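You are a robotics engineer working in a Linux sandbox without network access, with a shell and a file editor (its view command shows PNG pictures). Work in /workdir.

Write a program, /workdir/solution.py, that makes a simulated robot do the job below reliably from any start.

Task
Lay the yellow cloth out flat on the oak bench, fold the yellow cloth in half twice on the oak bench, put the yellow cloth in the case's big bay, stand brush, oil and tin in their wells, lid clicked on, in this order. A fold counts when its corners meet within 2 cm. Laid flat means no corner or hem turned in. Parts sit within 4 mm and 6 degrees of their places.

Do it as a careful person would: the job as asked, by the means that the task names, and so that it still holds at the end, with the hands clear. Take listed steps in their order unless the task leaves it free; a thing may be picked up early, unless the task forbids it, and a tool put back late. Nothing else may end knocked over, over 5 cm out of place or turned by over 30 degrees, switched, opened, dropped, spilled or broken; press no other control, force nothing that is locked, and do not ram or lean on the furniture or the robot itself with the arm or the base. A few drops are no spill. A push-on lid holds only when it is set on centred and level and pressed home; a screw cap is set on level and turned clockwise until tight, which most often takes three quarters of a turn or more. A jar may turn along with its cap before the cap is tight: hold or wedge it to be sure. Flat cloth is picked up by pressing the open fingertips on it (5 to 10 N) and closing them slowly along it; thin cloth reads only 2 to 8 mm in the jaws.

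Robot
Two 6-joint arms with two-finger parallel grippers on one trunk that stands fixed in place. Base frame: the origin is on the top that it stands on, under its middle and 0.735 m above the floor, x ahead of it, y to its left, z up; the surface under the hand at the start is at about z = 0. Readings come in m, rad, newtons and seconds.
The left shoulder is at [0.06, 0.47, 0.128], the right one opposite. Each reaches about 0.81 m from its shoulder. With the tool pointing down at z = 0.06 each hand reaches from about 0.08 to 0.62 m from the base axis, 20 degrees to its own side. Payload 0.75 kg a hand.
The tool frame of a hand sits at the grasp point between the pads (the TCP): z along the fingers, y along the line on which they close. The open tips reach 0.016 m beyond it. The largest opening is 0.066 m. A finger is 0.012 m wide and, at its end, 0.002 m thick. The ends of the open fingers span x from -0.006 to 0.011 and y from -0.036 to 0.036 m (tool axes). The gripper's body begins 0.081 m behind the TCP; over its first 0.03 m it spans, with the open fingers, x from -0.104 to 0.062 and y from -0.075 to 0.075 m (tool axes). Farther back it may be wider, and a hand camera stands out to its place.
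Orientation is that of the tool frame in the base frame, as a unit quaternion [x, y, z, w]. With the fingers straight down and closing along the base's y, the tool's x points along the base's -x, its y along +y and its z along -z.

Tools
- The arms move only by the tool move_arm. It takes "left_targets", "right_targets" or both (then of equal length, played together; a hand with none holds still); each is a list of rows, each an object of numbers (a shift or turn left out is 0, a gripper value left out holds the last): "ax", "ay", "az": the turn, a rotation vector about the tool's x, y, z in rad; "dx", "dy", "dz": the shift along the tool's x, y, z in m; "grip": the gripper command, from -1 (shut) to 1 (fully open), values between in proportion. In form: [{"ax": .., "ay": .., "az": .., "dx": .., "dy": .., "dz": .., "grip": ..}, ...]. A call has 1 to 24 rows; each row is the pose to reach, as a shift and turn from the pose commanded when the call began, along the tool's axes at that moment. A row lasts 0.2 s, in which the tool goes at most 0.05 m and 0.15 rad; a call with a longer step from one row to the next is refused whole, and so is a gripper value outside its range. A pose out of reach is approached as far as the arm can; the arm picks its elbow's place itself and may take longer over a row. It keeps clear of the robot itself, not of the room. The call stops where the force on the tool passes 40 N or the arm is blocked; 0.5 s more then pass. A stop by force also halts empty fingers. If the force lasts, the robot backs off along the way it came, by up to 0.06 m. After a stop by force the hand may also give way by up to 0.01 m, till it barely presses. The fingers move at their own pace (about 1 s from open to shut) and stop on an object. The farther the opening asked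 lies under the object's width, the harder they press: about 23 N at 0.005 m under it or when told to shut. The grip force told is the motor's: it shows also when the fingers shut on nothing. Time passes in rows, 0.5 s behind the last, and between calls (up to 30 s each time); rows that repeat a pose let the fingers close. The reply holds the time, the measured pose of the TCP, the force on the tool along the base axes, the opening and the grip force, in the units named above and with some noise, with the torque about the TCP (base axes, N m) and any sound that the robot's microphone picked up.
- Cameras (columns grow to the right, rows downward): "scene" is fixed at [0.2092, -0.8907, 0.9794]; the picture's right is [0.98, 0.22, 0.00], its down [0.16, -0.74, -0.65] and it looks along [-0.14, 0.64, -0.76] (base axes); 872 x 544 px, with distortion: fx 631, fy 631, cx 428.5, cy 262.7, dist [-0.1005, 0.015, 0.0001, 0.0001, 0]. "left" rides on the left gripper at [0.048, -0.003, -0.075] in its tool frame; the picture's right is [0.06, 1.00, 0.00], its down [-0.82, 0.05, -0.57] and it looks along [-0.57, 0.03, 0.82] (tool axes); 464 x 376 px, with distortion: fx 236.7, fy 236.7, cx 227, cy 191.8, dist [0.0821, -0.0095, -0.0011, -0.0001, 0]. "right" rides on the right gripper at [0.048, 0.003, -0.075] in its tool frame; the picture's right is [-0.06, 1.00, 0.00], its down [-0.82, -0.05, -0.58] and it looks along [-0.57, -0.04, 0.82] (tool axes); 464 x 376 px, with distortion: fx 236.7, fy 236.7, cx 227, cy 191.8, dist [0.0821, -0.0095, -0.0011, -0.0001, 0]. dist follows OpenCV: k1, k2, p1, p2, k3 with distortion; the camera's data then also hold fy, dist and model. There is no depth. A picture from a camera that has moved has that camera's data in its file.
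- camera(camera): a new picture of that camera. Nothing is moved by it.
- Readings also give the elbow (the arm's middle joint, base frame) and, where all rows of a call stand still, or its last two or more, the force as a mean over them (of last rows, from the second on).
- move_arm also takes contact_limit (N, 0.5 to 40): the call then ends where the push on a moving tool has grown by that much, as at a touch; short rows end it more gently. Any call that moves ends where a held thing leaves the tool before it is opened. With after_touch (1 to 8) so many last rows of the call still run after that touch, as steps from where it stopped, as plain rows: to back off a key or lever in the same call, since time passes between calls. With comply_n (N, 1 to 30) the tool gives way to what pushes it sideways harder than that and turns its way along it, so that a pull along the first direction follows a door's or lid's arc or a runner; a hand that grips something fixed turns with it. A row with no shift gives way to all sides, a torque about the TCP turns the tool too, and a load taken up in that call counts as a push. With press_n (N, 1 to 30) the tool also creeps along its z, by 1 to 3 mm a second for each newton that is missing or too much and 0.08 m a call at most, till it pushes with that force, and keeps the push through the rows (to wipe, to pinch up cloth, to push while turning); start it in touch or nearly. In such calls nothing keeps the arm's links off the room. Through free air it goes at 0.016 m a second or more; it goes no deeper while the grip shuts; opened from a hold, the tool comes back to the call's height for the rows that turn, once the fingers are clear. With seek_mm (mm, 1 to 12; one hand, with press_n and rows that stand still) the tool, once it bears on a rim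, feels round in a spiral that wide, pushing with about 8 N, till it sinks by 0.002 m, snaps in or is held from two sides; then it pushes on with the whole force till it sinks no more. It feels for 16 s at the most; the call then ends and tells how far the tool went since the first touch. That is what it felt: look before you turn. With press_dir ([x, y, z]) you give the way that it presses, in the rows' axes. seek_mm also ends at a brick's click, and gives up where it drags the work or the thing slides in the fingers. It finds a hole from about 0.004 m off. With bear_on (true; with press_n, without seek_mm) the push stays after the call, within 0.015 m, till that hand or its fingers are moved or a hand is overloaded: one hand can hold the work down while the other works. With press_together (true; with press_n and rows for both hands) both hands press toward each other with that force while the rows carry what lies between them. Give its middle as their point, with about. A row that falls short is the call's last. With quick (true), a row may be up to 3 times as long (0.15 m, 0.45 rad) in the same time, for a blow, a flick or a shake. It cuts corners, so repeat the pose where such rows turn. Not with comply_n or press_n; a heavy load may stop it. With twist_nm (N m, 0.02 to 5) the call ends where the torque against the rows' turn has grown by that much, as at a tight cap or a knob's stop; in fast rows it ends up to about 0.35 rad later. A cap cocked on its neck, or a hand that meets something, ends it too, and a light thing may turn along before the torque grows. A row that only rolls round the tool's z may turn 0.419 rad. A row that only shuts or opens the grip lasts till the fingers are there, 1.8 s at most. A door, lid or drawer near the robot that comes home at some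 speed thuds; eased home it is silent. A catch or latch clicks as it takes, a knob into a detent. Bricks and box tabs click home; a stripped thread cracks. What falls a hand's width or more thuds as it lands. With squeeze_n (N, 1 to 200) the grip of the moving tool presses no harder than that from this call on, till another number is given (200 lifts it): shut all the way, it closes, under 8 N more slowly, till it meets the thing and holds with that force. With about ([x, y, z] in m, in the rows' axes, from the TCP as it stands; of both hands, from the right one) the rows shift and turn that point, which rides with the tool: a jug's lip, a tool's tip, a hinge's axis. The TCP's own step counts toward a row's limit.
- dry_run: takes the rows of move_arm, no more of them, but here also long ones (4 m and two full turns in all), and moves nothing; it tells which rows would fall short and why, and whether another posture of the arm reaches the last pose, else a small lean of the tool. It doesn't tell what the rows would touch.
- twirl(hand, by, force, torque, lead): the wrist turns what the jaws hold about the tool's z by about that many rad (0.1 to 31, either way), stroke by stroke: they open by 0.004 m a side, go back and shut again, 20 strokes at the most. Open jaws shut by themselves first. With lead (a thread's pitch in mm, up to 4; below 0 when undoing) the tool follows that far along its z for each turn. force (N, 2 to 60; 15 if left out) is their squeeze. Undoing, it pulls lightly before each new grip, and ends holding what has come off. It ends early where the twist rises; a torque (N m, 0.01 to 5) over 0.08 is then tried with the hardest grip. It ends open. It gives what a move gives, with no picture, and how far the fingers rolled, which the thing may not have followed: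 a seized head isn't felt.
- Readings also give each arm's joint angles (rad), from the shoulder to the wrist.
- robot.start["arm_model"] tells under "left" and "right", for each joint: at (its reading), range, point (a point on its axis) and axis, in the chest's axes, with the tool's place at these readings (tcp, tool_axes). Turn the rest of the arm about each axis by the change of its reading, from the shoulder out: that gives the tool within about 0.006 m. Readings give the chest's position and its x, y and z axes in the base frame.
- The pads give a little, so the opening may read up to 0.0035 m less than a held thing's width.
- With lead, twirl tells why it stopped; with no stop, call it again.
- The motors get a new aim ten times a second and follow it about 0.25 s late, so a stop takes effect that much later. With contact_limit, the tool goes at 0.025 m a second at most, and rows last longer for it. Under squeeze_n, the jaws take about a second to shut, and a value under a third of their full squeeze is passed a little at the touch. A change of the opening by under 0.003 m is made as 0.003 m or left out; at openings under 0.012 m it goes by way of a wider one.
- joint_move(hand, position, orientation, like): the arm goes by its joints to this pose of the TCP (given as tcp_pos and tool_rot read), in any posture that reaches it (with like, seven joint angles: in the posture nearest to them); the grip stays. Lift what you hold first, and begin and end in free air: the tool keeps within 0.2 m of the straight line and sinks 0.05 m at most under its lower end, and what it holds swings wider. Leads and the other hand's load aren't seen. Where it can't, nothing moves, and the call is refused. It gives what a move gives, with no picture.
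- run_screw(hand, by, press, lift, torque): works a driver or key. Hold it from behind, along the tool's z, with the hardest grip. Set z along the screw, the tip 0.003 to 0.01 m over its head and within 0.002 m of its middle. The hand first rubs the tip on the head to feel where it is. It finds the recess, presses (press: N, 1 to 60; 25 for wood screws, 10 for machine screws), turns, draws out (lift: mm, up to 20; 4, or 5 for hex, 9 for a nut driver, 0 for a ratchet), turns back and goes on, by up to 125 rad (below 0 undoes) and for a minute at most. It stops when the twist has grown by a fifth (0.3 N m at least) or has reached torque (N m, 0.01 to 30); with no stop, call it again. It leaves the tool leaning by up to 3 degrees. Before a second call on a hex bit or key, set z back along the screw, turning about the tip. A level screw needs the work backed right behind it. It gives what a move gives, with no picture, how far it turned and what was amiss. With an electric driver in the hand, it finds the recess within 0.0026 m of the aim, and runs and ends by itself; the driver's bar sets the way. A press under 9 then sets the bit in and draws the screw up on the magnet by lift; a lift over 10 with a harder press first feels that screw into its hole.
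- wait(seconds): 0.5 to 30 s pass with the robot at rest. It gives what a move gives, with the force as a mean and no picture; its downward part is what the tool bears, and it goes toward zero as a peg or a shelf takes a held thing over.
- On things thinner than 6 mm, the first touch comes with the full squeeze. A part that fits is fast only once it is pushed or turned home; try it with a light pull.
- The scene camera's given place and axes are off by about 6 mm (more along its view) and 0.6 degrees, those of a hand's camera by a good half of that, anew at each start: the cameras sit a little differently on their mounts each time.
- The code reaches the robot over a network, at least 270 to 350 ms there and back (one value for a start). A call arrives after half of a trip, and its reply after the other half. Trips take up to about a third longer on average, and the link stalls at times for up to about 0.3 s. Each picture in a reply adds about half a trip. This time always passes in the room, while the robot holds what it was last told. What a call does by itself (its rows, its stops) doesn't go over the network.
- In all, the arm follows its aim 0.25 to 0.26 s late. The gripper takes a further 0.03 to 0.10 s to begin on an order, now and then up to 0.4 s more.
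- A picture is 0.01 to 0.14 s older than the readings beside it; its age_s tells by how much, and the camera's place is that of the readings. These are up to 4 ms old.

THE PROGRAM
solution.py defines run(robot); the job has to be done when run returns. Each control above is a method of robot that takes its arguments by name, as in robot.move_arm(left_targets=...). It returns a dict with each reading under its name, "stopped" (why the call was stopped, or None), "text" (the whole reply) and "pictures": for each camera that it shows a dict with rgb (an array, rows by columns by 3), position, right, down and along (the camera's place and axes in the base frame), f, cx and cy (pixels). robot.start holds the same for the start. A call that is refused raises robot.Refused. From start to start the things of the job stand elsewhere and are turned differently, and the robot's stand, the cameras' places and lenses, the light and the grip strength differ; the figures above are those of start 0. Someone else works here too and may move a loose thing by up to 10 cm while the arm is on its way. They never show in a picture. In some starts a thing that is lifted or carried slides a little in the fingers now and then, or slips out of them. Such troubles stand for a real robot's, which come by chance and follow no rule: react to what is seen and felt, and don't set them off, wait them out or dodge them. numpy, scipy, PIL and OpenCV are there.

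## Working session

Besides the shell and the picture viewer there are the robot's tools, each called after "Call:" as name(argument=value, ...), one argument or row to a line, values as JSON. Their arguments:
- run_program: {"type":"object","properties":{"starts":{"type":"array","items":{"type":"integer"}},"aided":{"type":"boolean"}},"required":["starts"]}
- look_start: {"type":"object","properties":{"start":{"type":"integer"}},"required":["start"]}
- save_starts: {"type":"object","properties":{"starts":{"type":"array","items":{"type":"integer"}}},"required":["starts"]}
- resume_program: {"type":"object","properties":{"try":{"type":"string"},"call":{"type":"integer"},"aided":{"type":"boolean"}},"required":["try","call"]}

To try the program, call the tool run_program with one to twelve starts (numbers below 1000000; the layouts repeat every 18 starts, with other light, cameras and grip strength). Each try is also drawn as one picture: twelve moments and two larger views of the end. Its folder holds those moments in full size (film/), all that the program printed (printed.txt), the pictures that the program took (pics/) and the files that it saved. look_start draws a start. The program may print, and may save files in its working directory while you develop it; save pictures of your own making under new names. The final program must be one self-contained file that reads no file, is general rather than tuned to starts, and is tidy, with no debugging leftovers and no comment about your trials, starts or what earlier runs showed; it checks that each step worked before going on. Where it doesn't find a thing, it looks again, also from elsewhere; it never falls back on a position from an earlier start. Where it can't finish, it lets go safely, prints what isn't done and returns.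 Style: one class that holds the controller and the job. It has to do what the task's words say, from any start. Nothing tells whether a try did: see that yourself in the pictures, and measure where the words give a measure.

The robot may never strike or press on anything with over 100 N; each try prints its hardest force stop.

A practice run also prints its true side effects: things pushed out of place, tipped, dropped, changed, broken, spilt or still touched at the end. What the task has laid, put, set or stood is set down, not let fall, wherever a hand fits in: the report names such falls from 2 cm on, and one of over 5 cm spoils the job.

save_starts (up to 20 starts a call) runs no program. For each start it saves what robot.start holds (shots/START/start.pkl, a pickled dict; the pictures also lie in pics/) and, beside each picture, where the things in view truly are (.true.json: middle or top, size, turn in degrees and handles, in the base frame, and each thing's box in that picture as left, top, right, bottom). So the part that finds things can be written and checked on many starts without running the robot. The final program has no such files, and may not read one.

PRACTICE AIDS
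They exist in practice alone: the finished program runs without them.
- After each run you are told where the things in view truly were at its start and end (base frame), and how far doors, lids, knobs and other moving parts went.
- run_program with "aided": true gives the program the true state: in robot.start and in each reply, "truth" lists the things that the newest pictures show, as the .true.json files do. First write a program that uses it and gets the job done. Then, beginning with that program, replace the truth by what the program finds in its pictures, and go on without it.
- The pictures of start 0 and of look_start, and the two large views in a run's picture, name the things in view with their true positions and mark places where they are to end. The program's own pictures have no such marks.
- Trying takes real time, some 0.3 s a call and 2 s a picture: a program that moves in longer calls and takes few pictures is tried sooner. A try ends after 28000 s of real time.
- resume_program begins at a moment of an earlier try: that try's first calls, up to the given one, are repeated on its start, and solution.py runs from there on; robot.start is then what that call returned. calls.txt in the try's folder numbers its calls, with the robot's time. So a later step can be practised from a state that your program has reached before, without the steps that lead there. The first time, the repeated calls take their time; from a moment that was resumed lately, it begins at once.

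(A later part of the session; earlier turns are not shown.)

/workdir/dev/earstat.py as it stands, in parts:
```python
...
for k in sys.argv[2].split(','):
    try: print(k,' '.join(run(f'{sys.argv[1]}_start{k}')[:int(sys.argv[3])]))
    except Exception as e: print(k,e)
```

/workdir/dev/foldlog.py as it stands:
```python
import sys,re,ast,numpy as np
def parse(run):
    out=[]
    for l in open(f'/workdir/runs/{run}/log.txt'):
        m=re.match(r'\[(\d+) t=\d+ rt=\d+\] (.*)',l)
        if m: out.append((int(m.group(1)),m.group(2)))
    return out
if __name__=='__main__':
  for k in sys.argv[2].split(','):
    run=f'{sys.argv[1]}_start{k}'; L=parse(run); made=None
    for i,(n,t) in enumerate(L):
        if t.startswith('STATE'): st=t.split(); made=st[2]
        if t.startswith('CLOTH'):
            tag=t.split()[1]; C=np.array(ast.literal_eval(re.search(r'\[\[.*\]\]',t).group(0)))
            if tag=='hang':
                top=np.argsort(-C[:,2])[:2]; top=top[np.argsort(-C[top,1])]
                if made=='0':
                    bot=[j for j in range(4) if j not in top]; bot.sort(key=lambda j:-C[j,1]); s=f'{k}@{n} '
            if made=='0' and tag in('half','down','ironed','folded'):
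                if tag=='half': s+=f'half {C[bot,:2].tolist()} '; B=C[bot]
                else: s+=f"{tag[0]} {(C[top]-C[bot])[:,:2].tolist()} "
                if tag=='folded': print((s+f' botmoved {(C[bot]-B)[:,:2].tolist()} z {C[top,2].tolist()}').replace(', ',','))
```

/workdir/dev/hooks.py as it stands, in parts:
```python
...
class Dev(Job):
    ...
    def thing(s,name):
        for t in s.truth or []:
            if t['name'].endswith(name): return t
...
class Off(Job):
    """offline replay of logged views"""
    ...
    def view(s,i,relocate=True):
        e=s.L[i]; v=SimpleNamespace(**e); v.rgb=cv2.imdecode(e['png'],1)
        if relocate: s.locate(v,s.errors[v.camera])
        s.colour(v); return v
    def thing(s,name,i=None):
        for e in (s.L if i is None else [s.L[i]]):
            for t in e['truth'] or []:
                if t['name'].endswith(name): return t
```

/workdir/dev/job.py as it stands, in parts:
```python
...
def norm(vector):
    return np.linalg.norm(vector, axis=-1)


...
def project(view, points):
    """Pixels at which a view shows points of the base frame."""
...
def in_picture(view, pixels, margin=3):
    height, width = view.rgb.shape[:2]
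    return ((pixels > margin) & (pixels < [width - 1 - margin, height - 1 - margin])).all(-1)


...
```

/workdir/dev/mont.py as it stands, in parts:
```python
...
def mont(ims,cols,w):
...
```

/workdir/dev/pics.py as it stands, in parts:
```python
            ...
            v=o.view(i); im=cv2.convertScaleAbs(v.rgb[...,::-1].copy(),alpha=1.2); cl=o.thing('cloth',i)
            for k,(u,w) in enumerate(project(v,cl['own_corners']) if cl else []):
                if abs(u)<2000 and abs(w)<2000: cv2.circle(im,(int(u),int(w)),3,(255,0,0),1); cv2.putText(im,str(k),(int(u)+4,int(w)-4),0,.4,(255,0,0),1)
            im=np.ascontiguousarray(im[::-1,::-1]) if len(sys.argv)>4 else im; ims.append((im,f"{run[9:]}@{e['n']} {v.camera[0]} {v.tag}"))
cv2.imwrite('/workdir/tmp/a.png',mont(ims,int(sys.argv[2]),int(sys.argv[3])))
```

Call:
run_program(
  starts=[1,5,11,0,8,9,10,16,17,2,6,7],
  aided=true,
)

```text
start 1: the program ran to its end; ended at 683 s after 302 calls; force stops 0; side effects: none; picture: runs/073_start1/film.png
truly, at the start (base frame, m): yellow cloth middle [0.249, 0.031, 0.011], its own corners [[0.173, 0.045, 0.001], [0.193, -0.045, 0.001], [0.315, -0.023, 0.004], [0.277, 0.191, 0.001]], 33% lying open; oak bench top [0.225, 0.035, 0.0], turned -90.0 degrees; case's big bay top [0.287, -0.29, 0.005], turned -90.0 degrees; small wax tin middle [0.006, 0.218, 0.013], turned -139.0 degrees; small oil bottle middle [0.153, 0.14, 0.04], turned -56.0 degrees; round polish brush middle [0.242, 0.228, 0.032], turned -42.0 degrees; small wax tin lid middle [0.231, 0.431, 0.006], turned 65.0 degrees; small carton of corners middle [0.59, -0.481, 0.025], turned -86.0 degrees; small carton of zip pulls middle [0.59, -0.403, 0.029], turned -90.0 degrees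; small carton of sliders middle [0.59, -0.325, 0.033], turned -93.0 degrees; care case middle [0.24, -0.29, 0.016], turned -90.0 degrees; small carton of toggles middle [0.59, 0.331, 0.025], turned -85.0 degrees; small carton of clasps middle [0.59, 0.409, 0.029], turned -93.0 degrees; small carton of strap ends middle [0.59, 0.487, 0.033], turned -91.0 degrees
truly, at the end (base frame, m): yellow cloth middle [0.428, 0.063, 0.007], its own corners [[0.495, -0.107, 0.001], [0.341, 0.019, 0.002], [0.51, 0.212, 0.001], [0.49, 0.196, 0.013]], 42% lying open; oak bench top [0.225, 0.035, 0.0], turned -90.0 degrees; case's big bay top [0.287, -0.29, 0.005], turned -90.0 degrees; small wax tin middle [0.006, 0.218, 0.013], turned -139.0 degrees; small oil bottle middle [0.13, 0.135, 0.04], turned -30.0 degrees; round polish brush middle [0.234, 0.233, 0.032], turned -43.0 degrees; small wax tin lid middle [0.231, 0.431, 0.006], turned 65.0 degrees; small carton of toggles middle [0.59, 0.331, 0.025], turned -85.0 degrees; small carton of sliders middle [0.59, -0.325, 0.033], turned -93.0 degrees; small carton of clasps middle [0.59, 0.409, 0.029], turned -93.0 degrees; care case middle [0.24, -0.29, 0.016], turned -90.0 degrees; small carton of zip pulls middle [0.59, -0.403, 0.029], turned -90.0 degrees; small carton of strap ends middle [0.59, 0.487, 0.033], turned -91.0 degrees

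start 5: the program ran to its end; ended at 806 s after 500 calls; force stops 0; side effects: none; picture: runs/073_start5/film.png
truly, at the start (base frame, m): yellow cloth middle [0.269, 0.05, 0.014], its own corners [[0.238, 0.076, 0.001], [0.211, -0.003, 0.001], [0.359, 0.028, 0.001], [0.29, 0.2, 0.002]], 33% lying open; case's big bay top [0.287, -0.29, 0.005], turned -90.0 degrees; small wax tin middle [0.04, 0.143, 0.013], turned -170.0 degrees; small oil bottle middle [0.092, 0.254, 0.04], turned -79.0 degrees; round polish brush middle [0.123, 0.165, 0.032], turned 13.0 degrees; small wax tin lid middle [0.352, 0.395, 0.006], turned 38.0 degrees; small carton of corners middle [0.59, -0.481, 0.025], turned -86.0 degrees; small carton of zip pulls middle [0.59, -0.403, 0.029], turned -90.0 degrees; small carton of sliders middle [0.59, -0.325, 0.033], turned -93.0 degrees; small carton of toggles middle [0.59, 0.331, 0.025], turned -85.0 degrees; care case middle [0.24, -0.29, 0.016], turned -90.0 degrees; small carton of clasps middle [0.59, 0.409, 0.029], turned -93.0 degrees; small carton of strap ends middle [0.59, 0.487, 0.033], turned -91.0 degrees
truly, at the end (base frame, m): yellow cloth middle [0.254, -0.081, 0.005], its own corners [[0.332, -0.171, 0.002], [0.313, -0.138, 0.003], [0.34, -0.136, 0.004], [0.273, -0.048, 0.008]], 27% lying open; oak bench top [0.225, 0.035, 0.0], turned -90.0 degrees; case's big bay top [0.288, -0.293, 0.005], turned -91.0 degrees; small wax tin middle [0.04, 0.143, 0.013], turned -170.0 degrees; small oil bottle middle [0.092, 0.254, 0.04], turned -79.0 degrees; small wax tin lid middle [0.352, 0.395, 0.006], turned 38.0 degrees; small carton of strap ends middle [0.59, 0.487, 0.033], turned -91.0 degrees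; small carton of clasps middle [0.59, 0.409, 0.029], turned -93.0 degrees; small carton of key rings middle [0.59, 0.565, 0.025], turned -86.0 degrees; small carton of toggles middle [0.59, 0.331, 0.025], turned -85.0 degrees; care case middle [0.241, -0.292, 0.016], turned -91.0 degrees; small carton of sliders middle [0.59, -0.325, 0.033], turned -93.0 degrees

start 11: the program ran to its end; ended at 803 s after 426 calls; force stops 0; side effects: none; picture: runs/073_start11/film.png
truly, at the start (base frame, m): yellow cloth middle [0.262, 0.014, 0.014], its own corners [[0.227, 0.037, 0.001], [0.194, -0.055, 0.001], [0.356, -0.072, 0.001], [0.321, 0.162, 0.001]], 34% lying open; oak bench top [0.225, 0.035, 0.0], turned -90.0 degrees; case's big bay top [0.287, -0.29, 0.005], turned -90.0 degrees; small wax tin middle [0.248, 0.258, 0.013], turned -9.0 degrees; small oil bottle middle [0.001, 0.182, 0.04], turned 151.0 degrees; round polish brush middle [0.134, 0.104, 0.032], turned 6.0 degrees; small wax tin lid middle [0.45, 0.129, 0.006], turned -77.0 degrees; small carton of corners middle [0.59, -0.481, 0.025], turned -86.0 degrees; small carton of zip pulls middle [0.59, -0.403, 0.029], turned -90.0 degrees; small carton of sliders middle [0.59, -0.325, 0.033], turned -93.0 degrees; care case middle [0.24, -0.29, 0.016], turned -90.0 degrees; small carton of toggles middle [0.59, 0.331, 0.025], turned -85.0 degrees; small carton of clasps middle [0.59, 0.409, 0.029], turned -93.0 degrees
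truly, at the end (base frame, m): yellow cloth middle [0.236, -0.047, 0.007], its own corners [[0.33, -0.106, 0.002], [0.186, 0.007, 0.034], [0.297, -0.136, 0.032], [0.314, -0.094, 0.01]], 25% lying open; oak bench top [0.225, 0.035, 0.0], turned -90.0 degrees; case's big bay top [0.287, -0.29, 0.005], turned -90.0 degrees; small wax tin middle [0.248, 0.258, 0.013], turned -9.0 degrees; small oil bottle middle [0.001, 0.182, 0.04], turned 151.0 degrees; round polish brush middle [0.136, 0.106, 0.032], turned 9.0 degrees; small wax tin lid middle [0.495, 0.134, 0.006], turned -68.0 degrees; small carton of strap ends middle [0.59, 0.487, 0.033], turned -91.0 degrees; small carton of clasps middle [0.59, 0.409, 0.029], turned -93.0 degrees; small carton of key rings middle [0.59, 0.565, 0.025], turned -86.0 degrees; small carton of toggles middle [0.59, 0.331, 0.025], turned -85.0 degrees; care case middle [0.24, -0.29, 0.016], turned -90.0 degrees; small carton of sliders middle [0.59, -0.325, 0.033], turned -93.0 degrees

start 0: the program ran to its end; ended at 699 s after 296 calls; force stops 0; side effects: none; picture: runs/073_start0/film.png
truly, at the start (base frame, m): yellow cloth middle [0.263, 0.084, 0.017], its own corners [[0.242, 0.12, 0.005], [0.179, 0.042, 0.001], [0.315, 0.001, 0.001], [0.354, 0.211, 0.001]], 30% lying open; oak bench top [0.225, 0.035, 0.0], turned -90.0 degrees; case's big bay top [0.287, -0.29, 0.005], turned -90.0 degrees; small wax tin middle [0.319, 0.235, 0.013], turned 169.0 degrees; small oil bottle middle [0.348, 0.383, 0.04], turned 137.0 degrees; round polish brush middle [0.129, 0.34, 0.032], turned -48.0 degrees; small wax tin lid middle [0.096, 0.184, 0.006], turned 71.0 degrees; small carton of corners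 middle [0.59, -0.481, 0.025], turned -86.0 degrees; small carton of zip pulls middle [0.59, -0.403, 0.029], turned -90.0 degrees; small carton of sliders middle [0.59, -0.325, 0.033], turned -93.0 degrees; care case middle [0.24, -0.29, 0.016], turned -90.0 degrees; small carton of toggles middle [0.59, 0.331, 0.025], turned -85.0 degrees; small carton of clasps middle [0.59, 0.409, 0.029], turned -93.0 degrees; small carton of strap ends middle [0.59, 0.487, 0.033], turned -91.0 degrees
truly, at the end (base frame, m): yellow cloth middle [0.293, 0.025, 0.001], its own corners [[0.14, 0.187, 0.005], [0.425, 0.161, 0.018], [0.446, -0.134, 0.003], [0.143, -0.109, 0.002]], 99% lying open; oak bench top [0.225, 0.035, 0.0], turned -90.0 degrees; case's big bay top [0.287, -0.29, 0.005], turned -90.0 degrees; small wax tin middle [0.318, 0.235, 0.013], turned 169.0 degrees; small oil bottle middle [0.348, 0.383, 0.04], turned 137.0 degrees; round polish brush middle [0.129, 0.34, 0.032], turned -48.0 degrees; small wax tin lid middle [0.093, 0.192, 0.006], turned 51.0 degrees; care case middle [0.24, -0.29, 0.016], turned -90.0 degrees; small carton of toggles middle [0.59, 0.331, 0.025], turned -85.0 degrees; small carton of clasps middle [0.59, 0.409, 0.029], turned -93.0 degrees; small carton of strap ends middle [0.59, 0.487, 0.033], turned -91.0 degrees

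start 8: the program ran to its end; ended at 681 s after 290 calls; force stops 3, the hardest at 57 N; side effects: none; picture: runs/073_start8/film.png
truly, at the start (base frame, m): yellow cloth middle [0.224, 0.049, 0.014], its own corners [[0.177, 0.051, 0.001], [0.182, -0.042, 0.001], [0.294, 0.039, 0.001], [0.223, 0.197, 0.033]], 34% lying open; case's big bay top [0.287, -0.29, 0.005], turned -90.0 degrees; small wax tin middle [0.216, 0.214, 0.013], turned 43.0 degrees; small oil bottle middle [0.116, 0.186, 0.04], turned 18.0 degrees; round polish brush middle [0.38, 0.422, 0.032], turned -7.0 degrees; small wax tin lid middle [0.303, 0.369, 0.006], turned -85.0 degrees; small carton of toggles middle [0.59, 0.331, 0.025], turned -85.0 degrees; small carton of clasps middle [0.59, 0.409, 0.029], turned -93.0 degrees; small carton of corners middle [0.59, -0.481, 0.025], turned -86.0 degrees; small carton of zip pulls middle [0.59, -0.403, 0.029], turned -90.0 degrees; small carton of strap ends middle [0.59, 0.487, 0.033], turned -91.0 degrees; small carton of sliders middle [0.59, -0.325, 0.033], turned -93.0 degrees; care case middle [0.24, -0.29, 0.016], turned -90.0 degrees; small carton of key rings middle [0.59, 0.565, 0.025], turned -86.0 degrees
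truly, at the end (base frame, m): yellow cloth middle [0.347, 0.039, 0.002], its own corners [[0.512, -0.085, 0.001], [0.503, 0.11, 0.014], [0.201, 0.045, 0.002], [0.204, -0.103, 0.012]], 76% lying open; oak bench top [0.225, 0.035, 0.0], turned -90.0 degrees; case's big bay top [0.287, -0.29, 0.005], turned -90.0 degrees; small wax tin middle [0.213, 0.224, 0.013], turned 44.0 degrees; small oil bottle middle [0.116, 0.186, 0.04], turned 18.0 degrees; round polish brush middle [0.38, 0.422, 0.032], turned -7.0 degrees; small wax tin lid middle [0.303, 0.369, 0.006], turned -85.0 degrees; small carton of toggles middle [0.59, 0.331, 0.025], turned -85.0 degrees; small carton of sliders middle [0.59, -0.325, 0.033], turned -93.0 degrees; small carton of clasps middle [0.59, 0.409, 0.029], turned -93.0 degrees; care case middle [0.24, -0.29, 0.016], turned -90.0 degrees; small carton of zip pulls middle [0.59, -0.403, 0.029], turned -90.0 degrees; small carton of strap ends middle [0.59, 0.487, 0.033], turned -91.0 degrees

start 9: the program ran to its end; ended at 715 s after 309 calls; force stops 0; side effects: none; picture: runs/073_start9/film.png
truly, at the start (base frame, m): yellow cloth middle [0.219, 0.029, 0.017], its own corners [[0.166, 0.058, 0.001], [0.142, -0.066, 0.007], [0.296, -0.007, 0.001], [0.281, 0.181, 0.001]], 37% lying open; oak bench top [0.225, 0.035, 0.0], turned -90.0 degrees; case's big bay top [0.287, -0.29, 0.005], turned -90.0 degrees; small wax tin middle [0.379, 0.227, 0.013], turned -161.0 degrees; small oil bottle middle [0.161, 0.368, 0.04], turned 134.0 degrees; round polish brush middle [0.117, 0.259, 0.032], turned 60.0 degrees; small wax tin lid middle [0.209, 0.193, 0.006], turned -87.0 degrees; small carton of corners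 middle [0.59, -0.481, 0.025], turned -86.0 degrees; small carton of zip pulls middle [0.59, -0.403, 0.029], turned -90.0 degrees; small carton of sliders middle [0.59, -0.325, 0.033], turned -93.0 degrees; care case middle [0.24, -0.29, 0.016], turned -90.0 degrees; small carton of toggles middle [0.59, 0.331, 0.025], turned -85.0 degrees
truly, at the end (base frame, m): yellow cloth middle [0.277, 0.019, 0.001], its own corners [[0.418, -0.146, 0.007], [0.13, -0.104, 0.002], [0.135, 0.175, 0.001], [0.434, 0.154, 0.009]], 98% lying open; oak bench top [0.225, 0.035, 0.0], turned -90.0 degrees; case's big bay top [0.287, -0.29, 0.005], turned -90.0 degrees; small wax tin middle [0.379, 0.227, 0.013], turned -161.0 degrees; small oil bottle middle [0.161, 0.368, 0.04], turned 134.0 degrees; round polish brush middle [0.117, 0.259, 0.032], turned 60.0 degrees; small wax tin lid middle [0.212, 0.197, 0.006], turned -88.0 degrees; care case middle [0.24, -0.29, 0.016], turned -90.0 degrees; small carton of sliders middle [0.59, -0.325, 0.033], turned -93.0 degrees; small carton of zip pulls middle [0.59, -0.403, 0.029], turned -90.0 degrees

start 10: the program ran to its end; ended at 858 s after 368 calls; force stops 0; side effects: none; picture: runs/073_start10/film.png
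truly, at the start (base frame, m): yellow cloth middle [0.237, 0.038, 0.014], its own corners [[0.213, 0.06, 0.001], [0.175, -0.023, 0.001], [0.283, -0.038, 0.004], [0.299, 0.182, 0.001]], 31% lying open; oak bench top [0.225, 0.035, 0.0], turned -90.0 degrees; case's big bay top [0.287, -0.29, 0.005], turned -90.0 degrees; small wax tin middle [0.194, 0.485, 0.013], turned 169.0 degrees; small oil bottle middle [0.456, 0.225, 0.04], turned -51.0 degrees; round polish brush middle [0.377, 0.348, 0.032], turned -132.0 degrees; small wax tin lid middle [0.128, 0.203, 0.006], turned -17.0 degrees; small carton of corners middle [0.59, -0.481, 0.025], turned -86.0 degrees; small carton of zip pulls middle [0.59, -0.403, 0.029], turned -90.0 degrees; small carton of sliders middle [0.59, -0.325, 0.033], turned -93.0 degrees; small carton of clasps middle [0.59, 0.409, 0.029], turned -93.0 degrees; small carton of toggles middle [0.59, 0.331, 0.025], turned -85.0 degrees; small carton of strap ends middle [0.59, 0.487, 0.033], turned -91.0 degrees; care case middle [0.24, -0.29, 0.016], turned -90.0 degrees; small carton of key rings middle [0.59, 0.565, 0.025], turned -86.0 degrees
truly, at the end (base frame, m): yellow cloth middle [0.216, 0.04, 0.005], its own corners [[0.278, -0.117, 0.007], [0.282, 0.173, 0.009], [0.266, 0.189, 0.001], [0.279, -0.072, 0.001]], 45% lying open; oak bench top [0.225, 0.035, 0.0], turned -90.0 degrees; case's big bay top [0.287, -0.29, 0.005], turned -90.0 degrees; small wax tin middle [0.194, 0.485, 0.013], turned 169.0 degrees; small oil bottle middle [0.456, 0.225, 0.04], turned -51.0 degrees; round polish brush middle [0.377, 0.348, 0.032], turned -132.0 degrees; small wax tin lid middle [0.117, 0.207, 0.006], turned -16.0 degrees; small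 carton of corners middle [0.59, -0.481, 0.025], turned -86.0 degrees; small carton of zip pulls middle [0.59, -0.403, 0.029], turned -90.0 degrees; small carton of sliders middle [0.59, -0.325, 0.033], turned -93.0 degrees; care case middle [0.24, -0.29, 0.016], turned -90.0 degrees

start 16: the program ran to its end; ended at 676 s after 293 calls; force stops 0; side effects: none; picture: runs/073_start16/film.png
truly, at the start (base frame, m): yellow cloth middle [0.207, 0.034, 0.018], its own corners [[0.17, 0.054, 0.001], [0.142, -0.036, 0.001], [0.284, -0.022, 0.001], [0.258, 0.148, 0.001]], 29% lying open; oak bench top [0.225, 0.035, 0.0], turned -90.0 degrees; case's big bay top [0.287, -0.29, 0.005], turned -90.0 degrees; small wax tin middle [0.412, 0.4, 0.013], turned 70.0 degrees; small oil bottle middle [0.214, 0.296, 0.04], turned 73.0 degrees; round polish brush middle [0.236, 0.213, 0.032], turned -108.0 degrees; small wax tin lid middle [0.378, 0.292, 0.006], turned 43.0 degrees; small carton of corners middle [0.59, -0.481, 0.025], turned -86.0 degrees; small carton of zip pulls middle [0.59, -0.403, 0.029], turned -90.0 degrees; small carton of sliders middle [0.59, -0.325, 0.033], turned -93.0 degrees; care case middle [0.24, -0.29, 0.016], turned -90.0 degrees; small carton of toggles middle [0.59, 0.331, 0.025], turned -85.0 degrees; small carton of clasps middle [0.59, 0.409, 0.029], turned -93.0 degrees
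truly, at the end (base frame, m): yellow cloth middle [0.21, 0.036, 0.004], its own corners [[0.271, 0.182, 0.001], [0.226, -0.093, 0.002], [0.26, -0.117, 0.004], [0.292, 0.177, 0.013]], 46% lying open; oak bench top [0.225, 0.035, 0.0], turned -90.0 degrees; case's big bay top [0.287, -0.29, 0.005], turned -90.0 degrees; small wax tin middle [0.412, 0.4, 0.013], turned 70.0 degrees; small oil bottle middle [0.214, 0.296, 0.04], turned 73.0 degrees; round polish brush middle [0.238, 0.212, 0.032], turned -88.0 degrees; small wax tin lid middle [0.378, 0.292, 0.006], turned 43.0 degrees; small carton of strap ends middle [0.59, 0.487, 0.033], turned -91.0 degrees; small carton of clasps middle [0.59, 0.409, 0.029], turned -93.0 degrees; small carton of key rings middle [0.59, 0.565, 0.025], turned -86.0 degrees; small carton of toggles middle [0.59, 0.331, 0.025], turned -85.0 degrees; care case middle [0.24, -0.29, 0.016], turned -90.0 degrees

start 17: the program ran to its end; ended at 679 s after 288 calls; force stops 0; side effects: none; picture: runs/073_start17/film.png
truly, at the start (base frame, m): yellow cloth middle [0.214, 0.026, 0.017], its own corners [[0.172, 0.055, 0.001], [0.147, -0.029, 0.001], [0.288, 0.006, 0.001], [0.263, 0.172, 0.001]], 31% lying open; oak bench top [0.225, 0.035, 0.0], turned -90.0 degrees; case's big bay top [0.287, -0.29, 0.005], turned -90.0 degrees; small wax tin middle [0.193, 0.395, 0.013], turned -166.0 degrees; small oil bottle middle [0.345, 0.344, 0.04], turned -14.0 degrees; round polish brush middle [0.406, 0.202, 0.032], turned 122.0 degrees; small wax tin lid middle [0.09, 0.212, 0.006], turned -169.0 degrees; small carton of corners middle [0.59, -0.481, 0.025], turned -86.0 degrees; small carton of zip pulls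 middle [0.59, -0.403, 0.029], turned -90.0 degrees; small carton of sliders middle [0.59, -0.325, 0.033], turned -93.0 degrees; care case middle [0.24, -0.29, 0.016], turned -90.0 degrees; small carton of toggles middle [0.59, 0.331, 0.025], turned -85.0 degrees; small carton of clasps middle [0.59, 0.409, 0.029], turned -93.0 degrees
truly, at the end (base frame, m): yellow cloth middle [0.271, 0.039, 0.004], its own corners [[0.139, 0.212, 0.016], [0.425, 0.142, 0.001], [0.403, -0.123, 0.017], [0.126, -0.068, 0.001]], 90% lying open; oak bench top [0.225, 0.035, 0.0], turned -90.0 degrees; case's big bay top [0.287, -0.29, 0.005], turned -90.0 degrees; small wax tin middle [0.193, 0.395, 0.013], turned -166.0 degrees; small oil bottle middle [0.345, 0.344, 0.04], turned -14.0 degrees; round polish brush middle [0.391, 0.181, 0.032], turned 120.0 degrees; small wax tin lid middle [0.09, 0.212, 0.006], turned -169.0 degrees; care case middle [0.24, -0.29, 0.016], turned -90.0 degrees; small carton of toggles middle [0.59, 0.331, 0.025], turned -85.0 degrees; small carton of clasps middle [0.59, 0.409, 0.029], turned -93.0 degrees; small carton of sliders middle [0.59, -0.325, 0.033], turned -93.0 degrees; small carton of strap ends middle [0.59, 0.487, 0.033], turned -91.0 degrees; small carton of zip pulls middle [0.59, -0.403, 0.029], turned -90.0 degrees

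start 2: the program ran to its end; ended at 810 s after 453 calls; force stops 0; side effects: none; picture: runs/073_start2/film.png
truly, at the start (base frame, m): yellow cloth middle [0.191, 0.071, 0.016], its own corners [[0.175, 0.096, 0.001], [0.123, 0.018, 0.001], [0.254, -0.007, 0.001], [0.268, 0.199, 0.002]], 30% lying open; case's big bay top [0.287, -0.29, 0.005], turned -90.0 degrees; small wax tin middle [0.169, 0.306, 0.013], turned -39.0 degrees; small oil bottle middle [0.013, 0.286, 0.04], turned 151.0 degrees; round polish brush middle [0.383, 0.238, 0.032], turned 80.0 degrees; small wax tin lid middle [0.306, 0.433, 0.006], turned -13.0 degrees; small carton of corners middle [0.59, -0.481, 0.025], turned -86.0 degrees; small carton of zip pulls middle [0.59, -0.403, 0.029], turned -90.0 degrees; small carton of sliders middle [0.59, -0.325, 0.033], turned -93.0 degrees; small carton of clasps middle [0.59, 0.409, 0.029], turned -93.0 degrees; small carton of toggles middle [0.59, 0.331, 0.025], turned -85.0 degrees; small carton of strap ends middle [0.59, 0.487, 0.033], turned -91.0 degrees; care case middle [0.24, -0.29, 0.016], turned -90.0 degrees; small carton of key rings middle [0.59, 0.565, 0.025], turned -86.0 degrees
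truly, at the end (base frame, m): yellow cloth middle [0.26, -0.048, 0.004], its own corners [[0.331, -0.121, 0.004], [0.323, -0.111, 0.001], [0.333, -0.11, 0.012], [0.34, -0.109, 0.002]], 27% lying open; oak bench top [0.225, 0.035, 0.0], turned -90.0 degrees; case's big bay top [0.287, -0.29, 0.005], turned -90.0 degrees; small wax tin middle [0.169, 0.306, 0.013], turned -39.0 degrees; small oil bottle middle [0.013, 0.286, 0.04], turned 151.0 degrees; round polish brush middle [0.383, 0.238, 0.032], turned 80.0 degrees; small wax tin lid middle [0.306, 0.433, 0.006], turned -13.0 degrees; small carton of strap ends middle [0.59, 0.487, 0.033], turned -91.0 degrees; small carton of clasps middle [0.59, 0.409, 0.029], turned -93.0 degrees; small carton of key rings middle [0.59, 0.565, 0.025], turned -86.0 degrees; small carton of toggles middle [0.59, 0.331, 0.025], turned -85.0 degrees; care case middle [0.24, -0.29, 0.016], turned -90.0 degrees; small carton of sliders middle [0.59, -0.325, 0.033], turned -93.0 degrees

start 6: the program ran to its end; ended at 703 s after 300 calls; force stops 0; side effects: none; picture: runs/073_start6/film.png
truly, at the start (base frame, m): yellow cloth middle [0.309, 0.033, 0.013], its own corners [[0.282, 0.065, 0.001], [0.224, -0.008, 0.001], [0.347, -0.029, 0.001], [0.393, 0.16, 0.001]], 32% lying open; oak bench top [0.225, 0.035, 0.0], turned -90.0 degrees; small wax tin middle [0.09, 0.083, 0.013], turned -143.0 degrees; small oil bottle middle [0.367, 0.392, 0.04], turned -118.0 degrees; round polish brush middle [0.249, 0.447, 0.032], turned -102.0 degrees; small wax tin lid middle [0.169, 0.206, 0.006], turned -66.0 degrees; small carton of corners middle [0.59, -0.481, 0.025], turned -86.0 degrees; small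 carton of zip pulls middle [0.59, -0.403, 0.029], turned -90.0 degrees; small carton of sliders middle [0.59, -0.325, 0.033], turned -93.0 degrees; small carton of toggles middle [0.59, 0.331, 0.025], turned -85.0 degrees; care case middle [0.24, -0.29, 0.016], turned -90.0 degrees; small carton of clasps middle [0.59, 0.409, 0.029], turned -93.0 degrees; small carton of strap ends middle [0.59, 0.487, 0.033], turned -91.0 degrees
truly, at the end (base frame, m): yellow cloth middle [0.365, 0.055, 0.004], its own corners [[0.473, -0.079, 0.015], [0.49, 0.191, 0.032], [0.242, 0.204, 0.005], [0.242, -0.077, 0.001]], 77% lying open; oak bench top [0.225, 0.035, 0.0], turned -90.0 degrees; case's big bay top [0.287, -0.29, 0.005], turned -90.0 degrees; small wax tin middle [0.09, 0.083, 0.013], turned -143.0 degrees; small oil bottle middle [0.367, 0.392, 0.04], turned -118.0 degrees; round polish brush middle [0.249, 0.447, 0.032], turned -102.0 degrees; small wax tin lid middle [0.164, 0.246, 0.006], turned -92.0 degrees; small carton of toggles middle [0.59, 0.331, 0.025], turned -85.0 degrees; small carton of sliders middle [0.59, -0.325, 0.033], turned -93.0 degrees; small carton of clasps middle [0.59, 0.409, 0.029], turned -93.0 degrees; care case middle [0.24, -0.29, 0.016], turned -90.0 degrees; small carton of strap ends middle [0.59, 0.487, 0.033], turned -91.0 degrees; small carton of zip pulls middle [0.59, -0.403, 0.029], turned -90.0 degrees

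start 7: the program ran to its end; ended at 824 s after 482 calls; force stops 0; side effects: none; picture: runs/073_start7/film.png
truly, at the start (base frame, m): yellow cloth middle [0.212, 0.015, 0.014], its own corners [[0.174, 0.025, 0.001], [0.156, -0.068, 0.001], [0.34, -0.016, 0.001], [0.203, 0.177, 0.001]], 37% lying open; oak bench top [0.225, 0.035, 0.0], turned -90.0 degrees; case's big bay top [0.287, -0.29, 0.005], turned -90.0 degrees; small wax tin middle [0.245, 0.31, 0.013], turned -106.0 degrees; small oil bottle middle [0.242, 0.413, 0.04], turned 41.0 degrees; round polish brush middle [0.06, 0.328, 0.032], turned -37.0 degrees; small wax tin lid middle [0.359, 0.243, 0.006], turned 74.0 degrees; small carton of corners middle [0.59, -0.481, 0.025], turned -86.0 degrees; small carton of zip pulls middle [0.59, -0.403, 0.029], turned -90.0 degrees; small carton of sliders middle [0.59, -0.325, 0.033], turned -93.0 degrees; care case middle [0.24, -0.29, 0.016], turned -90.0 degrees; small carton of toggles middle [0.59, 0.331, 0.025], turned -85.0 degrees
truly, at the end (base frame, m): yellow cloth middle [0.191, -0.045, 0.013], its own corners [[0.138, 0.051, 0.001], [0.079, -0.052, 0.002], [0.222, -0.08, 0.025], [0.302, -0.055, 0.001]], 22% lying open; oak bench top [0.225, 0.035, 0.0], turned -90.0 degrees; case's big bay top [0.287, -0.291, 0.005], turned -90.0 degrees; small wax tin middle [0.128, -0.225, 0.018], turned 154.0 degrees; small oil bottle middle [0.129, -0.296, 0.045], turned -1.0 degrees; round polish brush middle [0.128, -0.36, 0.037], turned -37.0 degrees; small wax tin lid middle [0.231, -0.024, 0.023], turned 12.0 degrees; small carton of strap ends middle [0.59, 0.487, 0.033], turned -91.0 degrees; small carton of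 clasps middle [0.59, 0.409, 0.029], turned -93.0 degrees; small carton of key rings middle [0.59, 0.565, 0.025], turned -86.0 degrees; small carton of toggles middle [0.59, 0.331, 0.025], turned -85.0 degrees; care case middle [0.24, -0.291, 0.016], turned -90.0 degrees; small carton of sliders middle [0.59, -0.325, 0.033], turned -93.0 degrees; small carton of zip pulls middle [0.59, -0.403, 0.029], turned -90.0 degrees
job.Unfinished: the lid was not found standing on the bench
```

```bash
cd /workdir/dev; cat > stat2.py <<'E'
import sys,re,ast,numpy as np
from foldlog import parse
def run(r):
    out=[]
    for n,t in parse(r):
        if t.startswith('CLOTH') and ' span ' in t:
            C=np.array(ast.literal_eval(re.search(r'\[\[.*\]\]',t).group(0))); w=t.split()
            out.append(f"s{float(w[2])*1e3:.0f}:"+','.join(f'c{i}{C[i,2]-340:+d}' for i in range(4) if C[i,2]>280))
        if t.startswith('CLOTH survey'):
            C=np.array(ast.literal_eval(re.search(r'\[\[.*\]\]',t).group(0))); op=float(t.split()[-2])
            s=np.linalg.norm(C-np.roll(C,-1,0),axis=1); short=[i for i in range(4) if max(s[i],s[i-1])<297]
            out.append(f"|@{n} {op*100:.0f}"+(f"E{short}" if op>.9 and short else ''))
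        if t.startswith('STATE'):
            w=t.split(); out.append('S'+w[2] if w[2]!='None' else '')
            if op>.9 and '(' in t: out.append('b'+str(ast.literal_eval(t[t.index('('):])[2]).replace(' ',''))
        if t.startswith('SWEEP'): out.append('SWEEP')
        if t.startswith(('EARS 2','EARS 5')): out.append('FLIP')
        if t.startswith('GAPS') and t.split()[1] in('folded','bay'): out.append('F'+str([g[2] for g in ast.literal_eval(t[t.index('['):])]).replace(' ',''))
        if t.startswith('pinch') and 'False' in t: out.append('miss')
    return [o for o in out if o]
import glob
for d in sorted(glob.glob(f'/workdir/runs/{sys.argv[1]}_start*')):
    try: print(d.split('start')[1],' '.join(run(d.split('/')[-1])))
    except Exception as e: print(d,repr(e))
E
python3 stat2.py 073
```

```text
0 |@7 30 s194:c0-53,c3+4 |@41 90 s275:c1+3,c2+18 |@76 97 b[3,14,6,17] s271:c1+6,c2+19 |@112 97 b[16,3,20,4] FLIP s251:c1+7,c2+12 |@147 78 s273:c0-8,c1-9 |@191 91E[1] b[1,14,15,6] s299:c0+12,c1-30 |@225 93E[1] b[40,6,16,11] s278:c0-3,c3-5 |@260 98E[0, 1] b[22,7,25,5] s248:c0+11,c3-5 |@296 99E[0, 1] b[20,7,27,2]
1 |@7 33 s222:c0-43,c3-6 |@44 95E[0] b[12,22,10,3] s277:c1+0,c2+17 |@81 98 S0 b[2,12,7,8] F[23,20] |@123 46 S1 s279:c0+10,c1-6,c2+5,c3+11 |@156 48 S1 miss s255: |@202 42 s247:c0-9,c1+0,c2-15,c3+9 |@235 42 s233: |@268 41 s293:c0-6,c2-7,c3+13 |@302 42
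10 |@10 31 s177:c3+1 |@46 84 s276:c1+1,c2+18 |@84 98 S0 b[0,15,4,15] F[25,37] |@124 51 S1 s272: |@158 52 S1 s251:c0-25,c1-9,c2-7,c3+12 |@197 45 s235:c1-30 |@223 41 s269:c0+7,c3+3 |@256 91E[0, 3] b[11,10,14,9] s267:c0+11,c1+10 |@292 94 S0 b[4,15,8,12] F[29,20] |@335 49 S1 s274: |@368 45
11 |@7 34 s202:c3-9 |@40 81 s215:c1-14,c2+17 |@73 90 s294:c2+12,c3-3 |@113 93E[1] b[3,12,7,23] s273:c2+16,c3-2 |@148 97 S0 b[7,7,5,9] F[24,12] |@187 52 S1 F[53,21,50] |@226 25 |@233 25 |@240 25 |@247 25 |@254 25 |@261 25 |@268 25 |@275 25 |@282 25 |@289 25 |@296 25 |@303 25 |@310 25 |@317 25 |@324 25 |@331 25 |@338 25 |@345 25 |@352 25 |@359 25 |@366 25 |@373 25 |@380 25 |@387 25 |@394 25 |@401 25 |@408 25 |@415 25 |@422 25
16 |@10 29 s346:c1-11,c3-12 |@47 39 s271:c0-4,c1-13 |@84 83 s278:c0-7,c1-29 |@119 77 s276:c2+9,c3+34 |@155 97 S0 b[8,0,9,7] F[8,22] |@195 50 S1 s273: |@230 48 S1 s244:c0-17,c1-31,c2-11,c3-12 |@258 46 S1 s265: |@293 46
17 |@10 31 s287:c1-30,c3+14 |@54 49 s197:c1-12,c2-6 |@84 61 s209:c0-15,c3+17 |@113 81 s279:c2+19,c3+3 |@152 95 b[8,3,9,7] s276:c1+29,c2-20 |@177 23 |@191 19 s209:c0+9,c1-56 |@228 55 s342:c0+18,c2-11 |@258 47 s203:c0-26,c3+4 |@288 90
2 |@7 30 s169:c3-2 |@39 73 s277:c1-11,c2+14 |@79 97 S0 b[16,1,11,4] F[13,23] |@123 50 F[13,13,15,14,17,12] |@162 27 S2 |@169 27 S2 |@176 27 S2 |@183 27 S2 |@190 27 S2 |@197 27 S2 |@204 27 S2 |@211 27 S2 |@218 27 S2 |@225 27 S2 |@232 27 S2 |@239 27 S2 |@246 27 S2 |@253 27 S2 |@260 27 S2 |@267 27 S2 |@274 27 S2 |@281 27 S2 |@288 27 S2 |@295 27 S2 |@302 27 S2 |@309 27 S2 |@316 27 S2 |@323 27 S2 |@330 27 S2 |@337 27 S2 |@344 27 S2 |@351 27 S2 |@358 27 S2 |@365 27 S2 |@372 27 S2 |@379 27 S2 |@386 27 S2 |@393 27 S2 |@400 27 S2 |@407 27 S2 |@414 27 S2 |@421 27 S2 |@428 27 S2 |@435 27 S2 |@442 27 S2 |@449 27 S2
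5 |@10 33 s230:c2-13,c3+6 |@47 95 b[1,5,24,14] s278:c0+9,c1+7 |@85 98 S0 b[4,8,12,4] F[20,27] |@128 51 F[38,35,27,98,110] |@167 27 S2 |@174 27 S2 |@181 27 S2 |@188 27 S2 |@195 27 S2 |@202 27 S2 |@209 27 S2 |@216 27 S2 |@223 27 S2 |@230 27 S2 |@237 27 S2 |@244 27 S2 |@251 27 S2 |@258 27 S2 |@265 27 S2 |@272 27 S2 |@279 27 S2 |@286 27 S2 |@293 27 S2 |@300 27 S2 |@307 27 S2 |@314 27 S2 |@321 27 S2 |@328 27 S2 |@335 27 S2 |@342 27 S2 |@349 27 S2 |@356 27 S2 |@363 27 S2 |@370 27 S2 |@377 27 S2 |@384 27 S2 |@391 27 S2 |@398 27 S2 |@405 27 S2 |@412 27 S2 |@419 27 S2 |@426 27 S2 |@433 27 S2 |@440 27 S2 |@447 27 S2 |@454 27 S2 |@461 27 S2 |@468 27 S2 |@475 27 S2 |@482 27 S2 |@489 27 S2 |@496 27 S2
6 |@10 32 s340:c1-8,c3-4 |@47 47 s240:c1+26,c2-6 |@79 81 s276:c2+10,c3-3 |@114 98 S0 b[10,5,9,4] miss F[42,26] |@163 52 S1 s282: |@197 47 s266:c2-19,c3+13 |@233 95E[2, 3] b[9,10,27,26] s278:c0+20,c1+16 |@269 97E[3] b[4,23,9,4] FLIP s263:c0+7,c1+19 |@300 77
7 
8 |@10 34 |@22 34 |@38 35 s328:c2-41 |@78 30 s265:c2+0 |@110 67 s243:c2+20,c3+0 |@142 73 s184:c0+6,c1-55 |@173 73 s210:c2-16,c3+9 |@202 78 s217:c0+25,c1-2 |@233 77 s195:c2-3,c3+19 |@262 77 s196:c0+27,c1+7 |@290 76
9 |@10 37 miss miss s342:c1+10,c3-6 |@60 33 s208:c1+9,c2+3 |@89 89 s277:c0-8,c3-4 |@126 96E[1] b[6,11,23,6] s268:c2+15,c3+0 |@163 98E[1] b[2,9,8,23] FLIP s247:c2+14,c3+8 |@195 72 s269:c2+20,c3-29 |@230 78 s262:c1-6,c2+20 |@269 90 s258:c1+14,c2+4 |@309 98E[1] b[19,12,12,10]
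```

```bash
cd /workdir/dev; cat > fold1.py <<'E'
import sys,re,ast,glob,numpy as np
from foldlog import parse
P=lambda t:np.array(ast.literal_eval(re.search(r'\[\[.*\]\]',t).group(0)))
f=lambda a:str(np.round(a).astype(int).tolist()).replace(' ','')
for d in sorted(glob.glob(f'/workdir/runs/{sys.argv[1]}_start*')):
    L=list(parse(d.split('/')[-1]))
    for i,(n,t) in enumerate(L):
        if not t.startswith('CLOTH taken'): continue
        pre=[P(u) for m,u in L[:i] if u.startswith('CLOTH survey')][-1]; op=float([u for m,u in L[:i] if u.startswith('CLOTH survey')][-1].split()[-2])
        if (op>.8)!=(sys.argv[2]=='1'): continue
        j=next(k for k in range(i,len(L)) if L[k][1].startswith('CLOTH folded')); seg=L[i:j+1]
        g=lambda tag:[P(u) for m,u in seg if u.startswith('CLOTH '+tag)]
        down=g('down')[0]; car=[u for m,u in seg if u.startswith('CLOTH carry')]
        hl,hr=[np.array(x.split(),float)*1e3 for x in re.findall(r'\[([-\d. e]+)\]',car[-1])[:2]]
        print(d.split('start')[1],'@',n,'pre',f(pre))
        if op>.8:
            near=sorted(np.argsort(pre[:,0])[:2],key=lambda k:-pre[k,1]); far=sorted(np.argsort(pre[:,0])[2:],key=lambda k:-pre[k,1])
            for nm,a,b,h in zip('LR',near,far,(hl,hr)):
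                bs=[P(u)[b] for u in car]
                print('  ',nm,f'c{a}','tip-grip',f(down[a]-h),'grip-bot',f((h-down[b])[:2]),'top-bot: open',f(g('opened')[0][a]-g('opened')[0][b]),'rel',f(g('released')[0][a]-g('released')[0][b]),'end',f(g('folded')[0][a]-g('folded')[0][b]),'bot',f(bs[0]),f(bs[1]),f(bs[-1]),f(g('folded')[0][b]), [re.sub(r' +',' ',u)[-32:] for m,u in seg if u.startswith('corner '+('left' if nm=='L' else 'right'))])
E
python3 fold1.py 073 1
```

```text
1 @ 92 pre [[184,-115,1],[489,-112,8],[497,190,14],[189,187,1]]
   L c3 tip-grip [0,0,-4] grip-bot [-33,-7] top-bot: open [-23,-3,2] rel [-16,-3,3] end [-17,-2,12] bot [325,198,15] [325,198,15] [337,202,15] [342,204,1] ['1944] [ 0.015 -0.004] False 1.18']
   R c0 tip-grip [0,-2,-7] grip-bot [-7,25] top-bot: open [8,19,8] rel [13,16,6] end [18,15,2] bot [324,-101,8] [324,-101,8] [308,-97,9] [311,-98,8] [' -0.0968] [0.007 0.021] True 2.1']
10 @ 95 pre [[178,-112,1],[482,-108,9],[496,192,11],[192,190,10]]
   L c3 tip-grip [-2,-1,9] grip-bot [-46,-6] top-bot: open [-34,8,1] rel [-34,8,1] end [-35,9,9] bot [335,189,12] [335,189,12] [344,191,11] [345,194,1] ['1893] [ 0.021 -0.009] False 1.43']
   R c0 tip-grip [0,-2,-4] grip-bot [-13,28] top-bot: open [-4,32,-3] rel [12,28,0] end [20,16,-4] bot [314,-105,9] [314,-105,9] [306,-103,9] [306,-105,10] ['03 -0.1033] [0. 0.011] True 2.41']
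10 @ 303 pre [[139,-111,4],[148,182,9],[452,186,1],[440,-92,1]]
   L c1 tip-grip [-3,0,5] grip-bot [-26,-18] top-bot: open [-17,-13,11] rel [-7,-18,10] end [-2,-18,10] bot [322,190,1] [322,190,1] [327,192,1] [328,192,1] ['0.192 ] [-0.008 -0. ] False 2.14']
   R c0 tip-grip [3,4,9] grip-bot [-24,-2] top-bot: open [-11,-16,22] rel [-12,-16,23] end [-12,-24,12] bot [319,-84,1] [317,-85,1] [314,-85,1] [319,-89,1] ['-0.0898] [-0.001 0.019] True 2.5']
11 @ 159 pre [[453,-116,12],[449,192,1],[143,196,2],[143,-107,1]]
   L c2 tip-grip [9,-6,10] grip-bot [-35,-17] top-bot: open [-14,-10,20] rel [-14,-10,20] end [-9,0,8] bot [328,190,1] [328,190,1] [328,190,1] [329,194,1] ['1902] [ 0.005 -0.005] False 1.48']
   R c3 tip-grip [0,-4,-1] grip-bot [-27,27] top-bot: open [-15,15,10] rel [-15,15,10] end [-16,15,10] bot [323,-115,12] [323,-115,12] [325,-116,11] [329,-117,2] ['0.1081] [0.004 0.003] False 1.61']
16 @ 166 pre [[435,211,1],[445,-103,1],[145,-113,4],[132,191,23]]
   L c3 tip-grip [-13,9,24] grip-bot [-36,-19] top-bot: open [-26,1,30] rel [-7,9,0] end [1,8,0] bot [315,200,1] [319,202,1] [328,198,1] [328,199,1] ['2005] [ 0.002 -0.008] False 1.76']
   R c2 tip-grip [-2,-2,-4] grip-bot [-19,34] top-bot: open [-10,36,21] rel [-5,34,20] end [8,19,10] bot [323,-110,1] [314,-109,1] [317,-111,1] [317,-112,1] ['-0.1 ] [-0.011 0.006] False 1.68']
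2 @ 91 pre [[180,-112,2],[488,-109,3],[492,195,7],[190,186,9]]
   L c3 tip-grip [-2,1,8] grip-bot [-14,-37] top-bot: open [3,-23,8] rel [3,-23,8] end [5,-22,8] bot [333,188,7] [333,189,7] [327,190,2] [326,190,2] ['.1833] [ 0.017 -0.018] True 1.44']
   R c0 tip-grip [-5,4,-5] grip-bot [-10,7] top-bot: open [-7,15,9] rel [3,8,17] end [7,-7,9] bot [320,-110,3] [317,-110,3] [322,-116,6] [326,-116,2] [' -0.1115] [-0. 0.009] False 1.76']
5 @ 96 pre [[150,192,5],[135,-113,6],[450,-124,3],[454,170,9]]
   L c0 tip-grip [-14,7,18] grip-bot [6,-25] top-bot: open [16,-9,9] rel [17,-9,7] end [18,-9,0] bot [342,155,9] [342,155,9] [319,152,11] [321,155,9] ['.1459] [ 0.023 -0.036] True 1.58']
   R c1 tip-grip [-7,5,4] grip-bot [-31,-1] top-bot: open [-27,-9,7] rel [-27,-9,7] end [-26,-8,5] bot [316,-134,3] [316,-134,3] [341,-139,3] [341,-141,5] ['134 ] [ 0.008 -0.004] False 1.77']
6 @ 131 pre [[452,-115,1],[453,182,5],[147,200,5],[145,-108,1]]
   L c2 tip-grip [4,-1,1] grip-bot [-42,0] top-bot: open [-24,12,25] rel [-21,14,21] end [-18,18,9] bot [343,167,4] [343,167,5] [350,169,6] [351,177,1] ['.1619] [ 0.013 -0.03 ] True 2.75']
   R c3 tip-grip [2,-3,-3] grip-bot [-26,37] top-bot: open [-22,32,12] rel [-22,32,13] end [-24,34,10] bot [326,-131,1] [325,-130,1] [321,-131,1] [318,-127,1] ['0.1081] [0.006 0.001] False 1.62']
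```

```bash
cd /workdir/dev; cat pics.py mont.py | head -40; cat > tagpics.py <<'E'
from hooks import *
from mont import mont
# tagpics.py RUN starts tags cols w [lo hi] : pictures with true corners marked
ims=[]
for k in sys.argv[2].split(','):
    k,*rng=k.split(':'); lo,hi=map(int,rng) if rng else (0,9999)
    o=Off(f'{sys.argv[1]}_start{k}')
    for i,e in enumerate(o.L):
        if e['tag'] in sys.argv[3].split(',') and lo<=e['n']<=hi and (e['camera']!='scene' or len(sys.argv)>6):
            v=o.view(i); im=cv2.convertScaleAbs(v.rgb[...,::-1].copy(),alpha=1.25)
            for c,p in enumerate(o.thing('cloth',i)['own_corners']):
                u=project(v,np.array(p))
                if in_picture(v,u,0): cv2.circle(im,tuple(map(int,u)),3,(255,0,0),1); cv2.putText(im,f'{c}',(int(u[0])+4,int(u[1])-4),0,.4,(255,0,0))
            ims.append((im,f"{k}@{e['n']} {e['camera'][0]} {e['tag']}"))
cv2.imwrite('/workdir/tmp/a.png',mont(ims,int(sys.argv[4]),int(sys.argv[5])))
E
python3 tagpics.py 073 1:90:125,11:155:190,5:90:128,6:130:165 corner_ahead 4 400
```

```text
from hooks import *
from mont import mont
# pics.py run:lo:hi[:tag],... cols w
ims=[]
for a in sys.argv[1].split(','):
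    run,lo,hi,*tag=a.split(':'); o=Off(run)
    for i,e in enumerate(o.L):
        if int(lo)<=e['n']<=int(hi) and e['camera']!='scene' and (not tag or e['tag'].startswith(tag[0])):
            v=o.view(i); im=cv2.convertScaleAbs(v.rgb[...,::-1].copy(),alpha=1.2); cl=o.thing('cloth',i)
            for k,(u,w) in enumerate(project(v,cl['own_corners']) if cl else []):
                if abs(u)<2000 and abs(w)<2000: cv2.circle(im,(int(u),int(w)),3,(255,0,0),1); cv2.putText(im,str(k),(int(u)+4,int(w)-4),0,.4,(255,0,0),1)
            im=np.ascontiguousarray(im[::-1,::-1]) if len(sys.argv)>4 else im; ims.append((im,f"{run[9:]}@{e['n']} {v.camera[0]} {v.tag}"))
cv2.imwrite('/workdir/tmp/a.png',mont(ims,int(sys.argv[2]),int(sys.argv[3])))
import sys,pickle,cv2,numpy as np
def mont(ims,cols,w):
    out=[]
    h=int(w*376/464)
    for im,t in ims:
        s=min(w/im.shape[1],h/im.shape[0]); r=cv2.resize(im,None,fx=s,fy=s,interpolation=cv2.INTER_AREA if s<1 else cv2.INTER_CUBIC)
        c=np.zeros((h,w,3),np.uint8); c[:min(h,r.shape[0]),:min(w,r.shape[1])]=r[:h,:w]
        cv2.putText(c,t,(4,16),0,0.5,(0,255,255),1); out.append(c)
    while len(out)%cols: out.append(np.zeros_like(out[0]))
    return np.vstack([np.hstack(out[i:i+cols]) for i in range(0,len(out),cols)])
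def proj(p,X):
    d=np.array(X)-p['position']; x=d@p['right']/(d@p['along']); y=d@p['down']/(d@p['along'])
    return p['f']*x+p['cx'],p['f']*y+p['cy']
if __name__=='__main__':
    L=pickle.load(open(sys.argv[1]+'/log.pkl','rb'))['log']
    idx=eval(sys.argv[2]) if len(sys.argv)>2 and sys.argv[2]!='all' else range(len(L))
    cols=int(sys.argv[3]) if len(sys.argv)>3 else 4; w=int(sys.argv[4]) if len(sys.argv)>4 else 400
    ims=[]
    for i in idx:
        if i>=len(L): break
        e=L[i]; im=e['pic']['rgb'][...,::-1].copy()
        if e['cam']=='scene':
            u,v=proj(e['pic'],[0.28,0.0,0.08]); u=int(np.clip(u-200,0,im.shape[1]-400)); v=int(np.clip(v-162,0,im.shape[0]-324)); im=im[v:v+324,u:u+400]
        ims.append((im,f"{i} {e['cam']} {e['tag']}"))
    cv2.imwrite('/workdir/tmp/a.png',mont(ims,cols,w))
```

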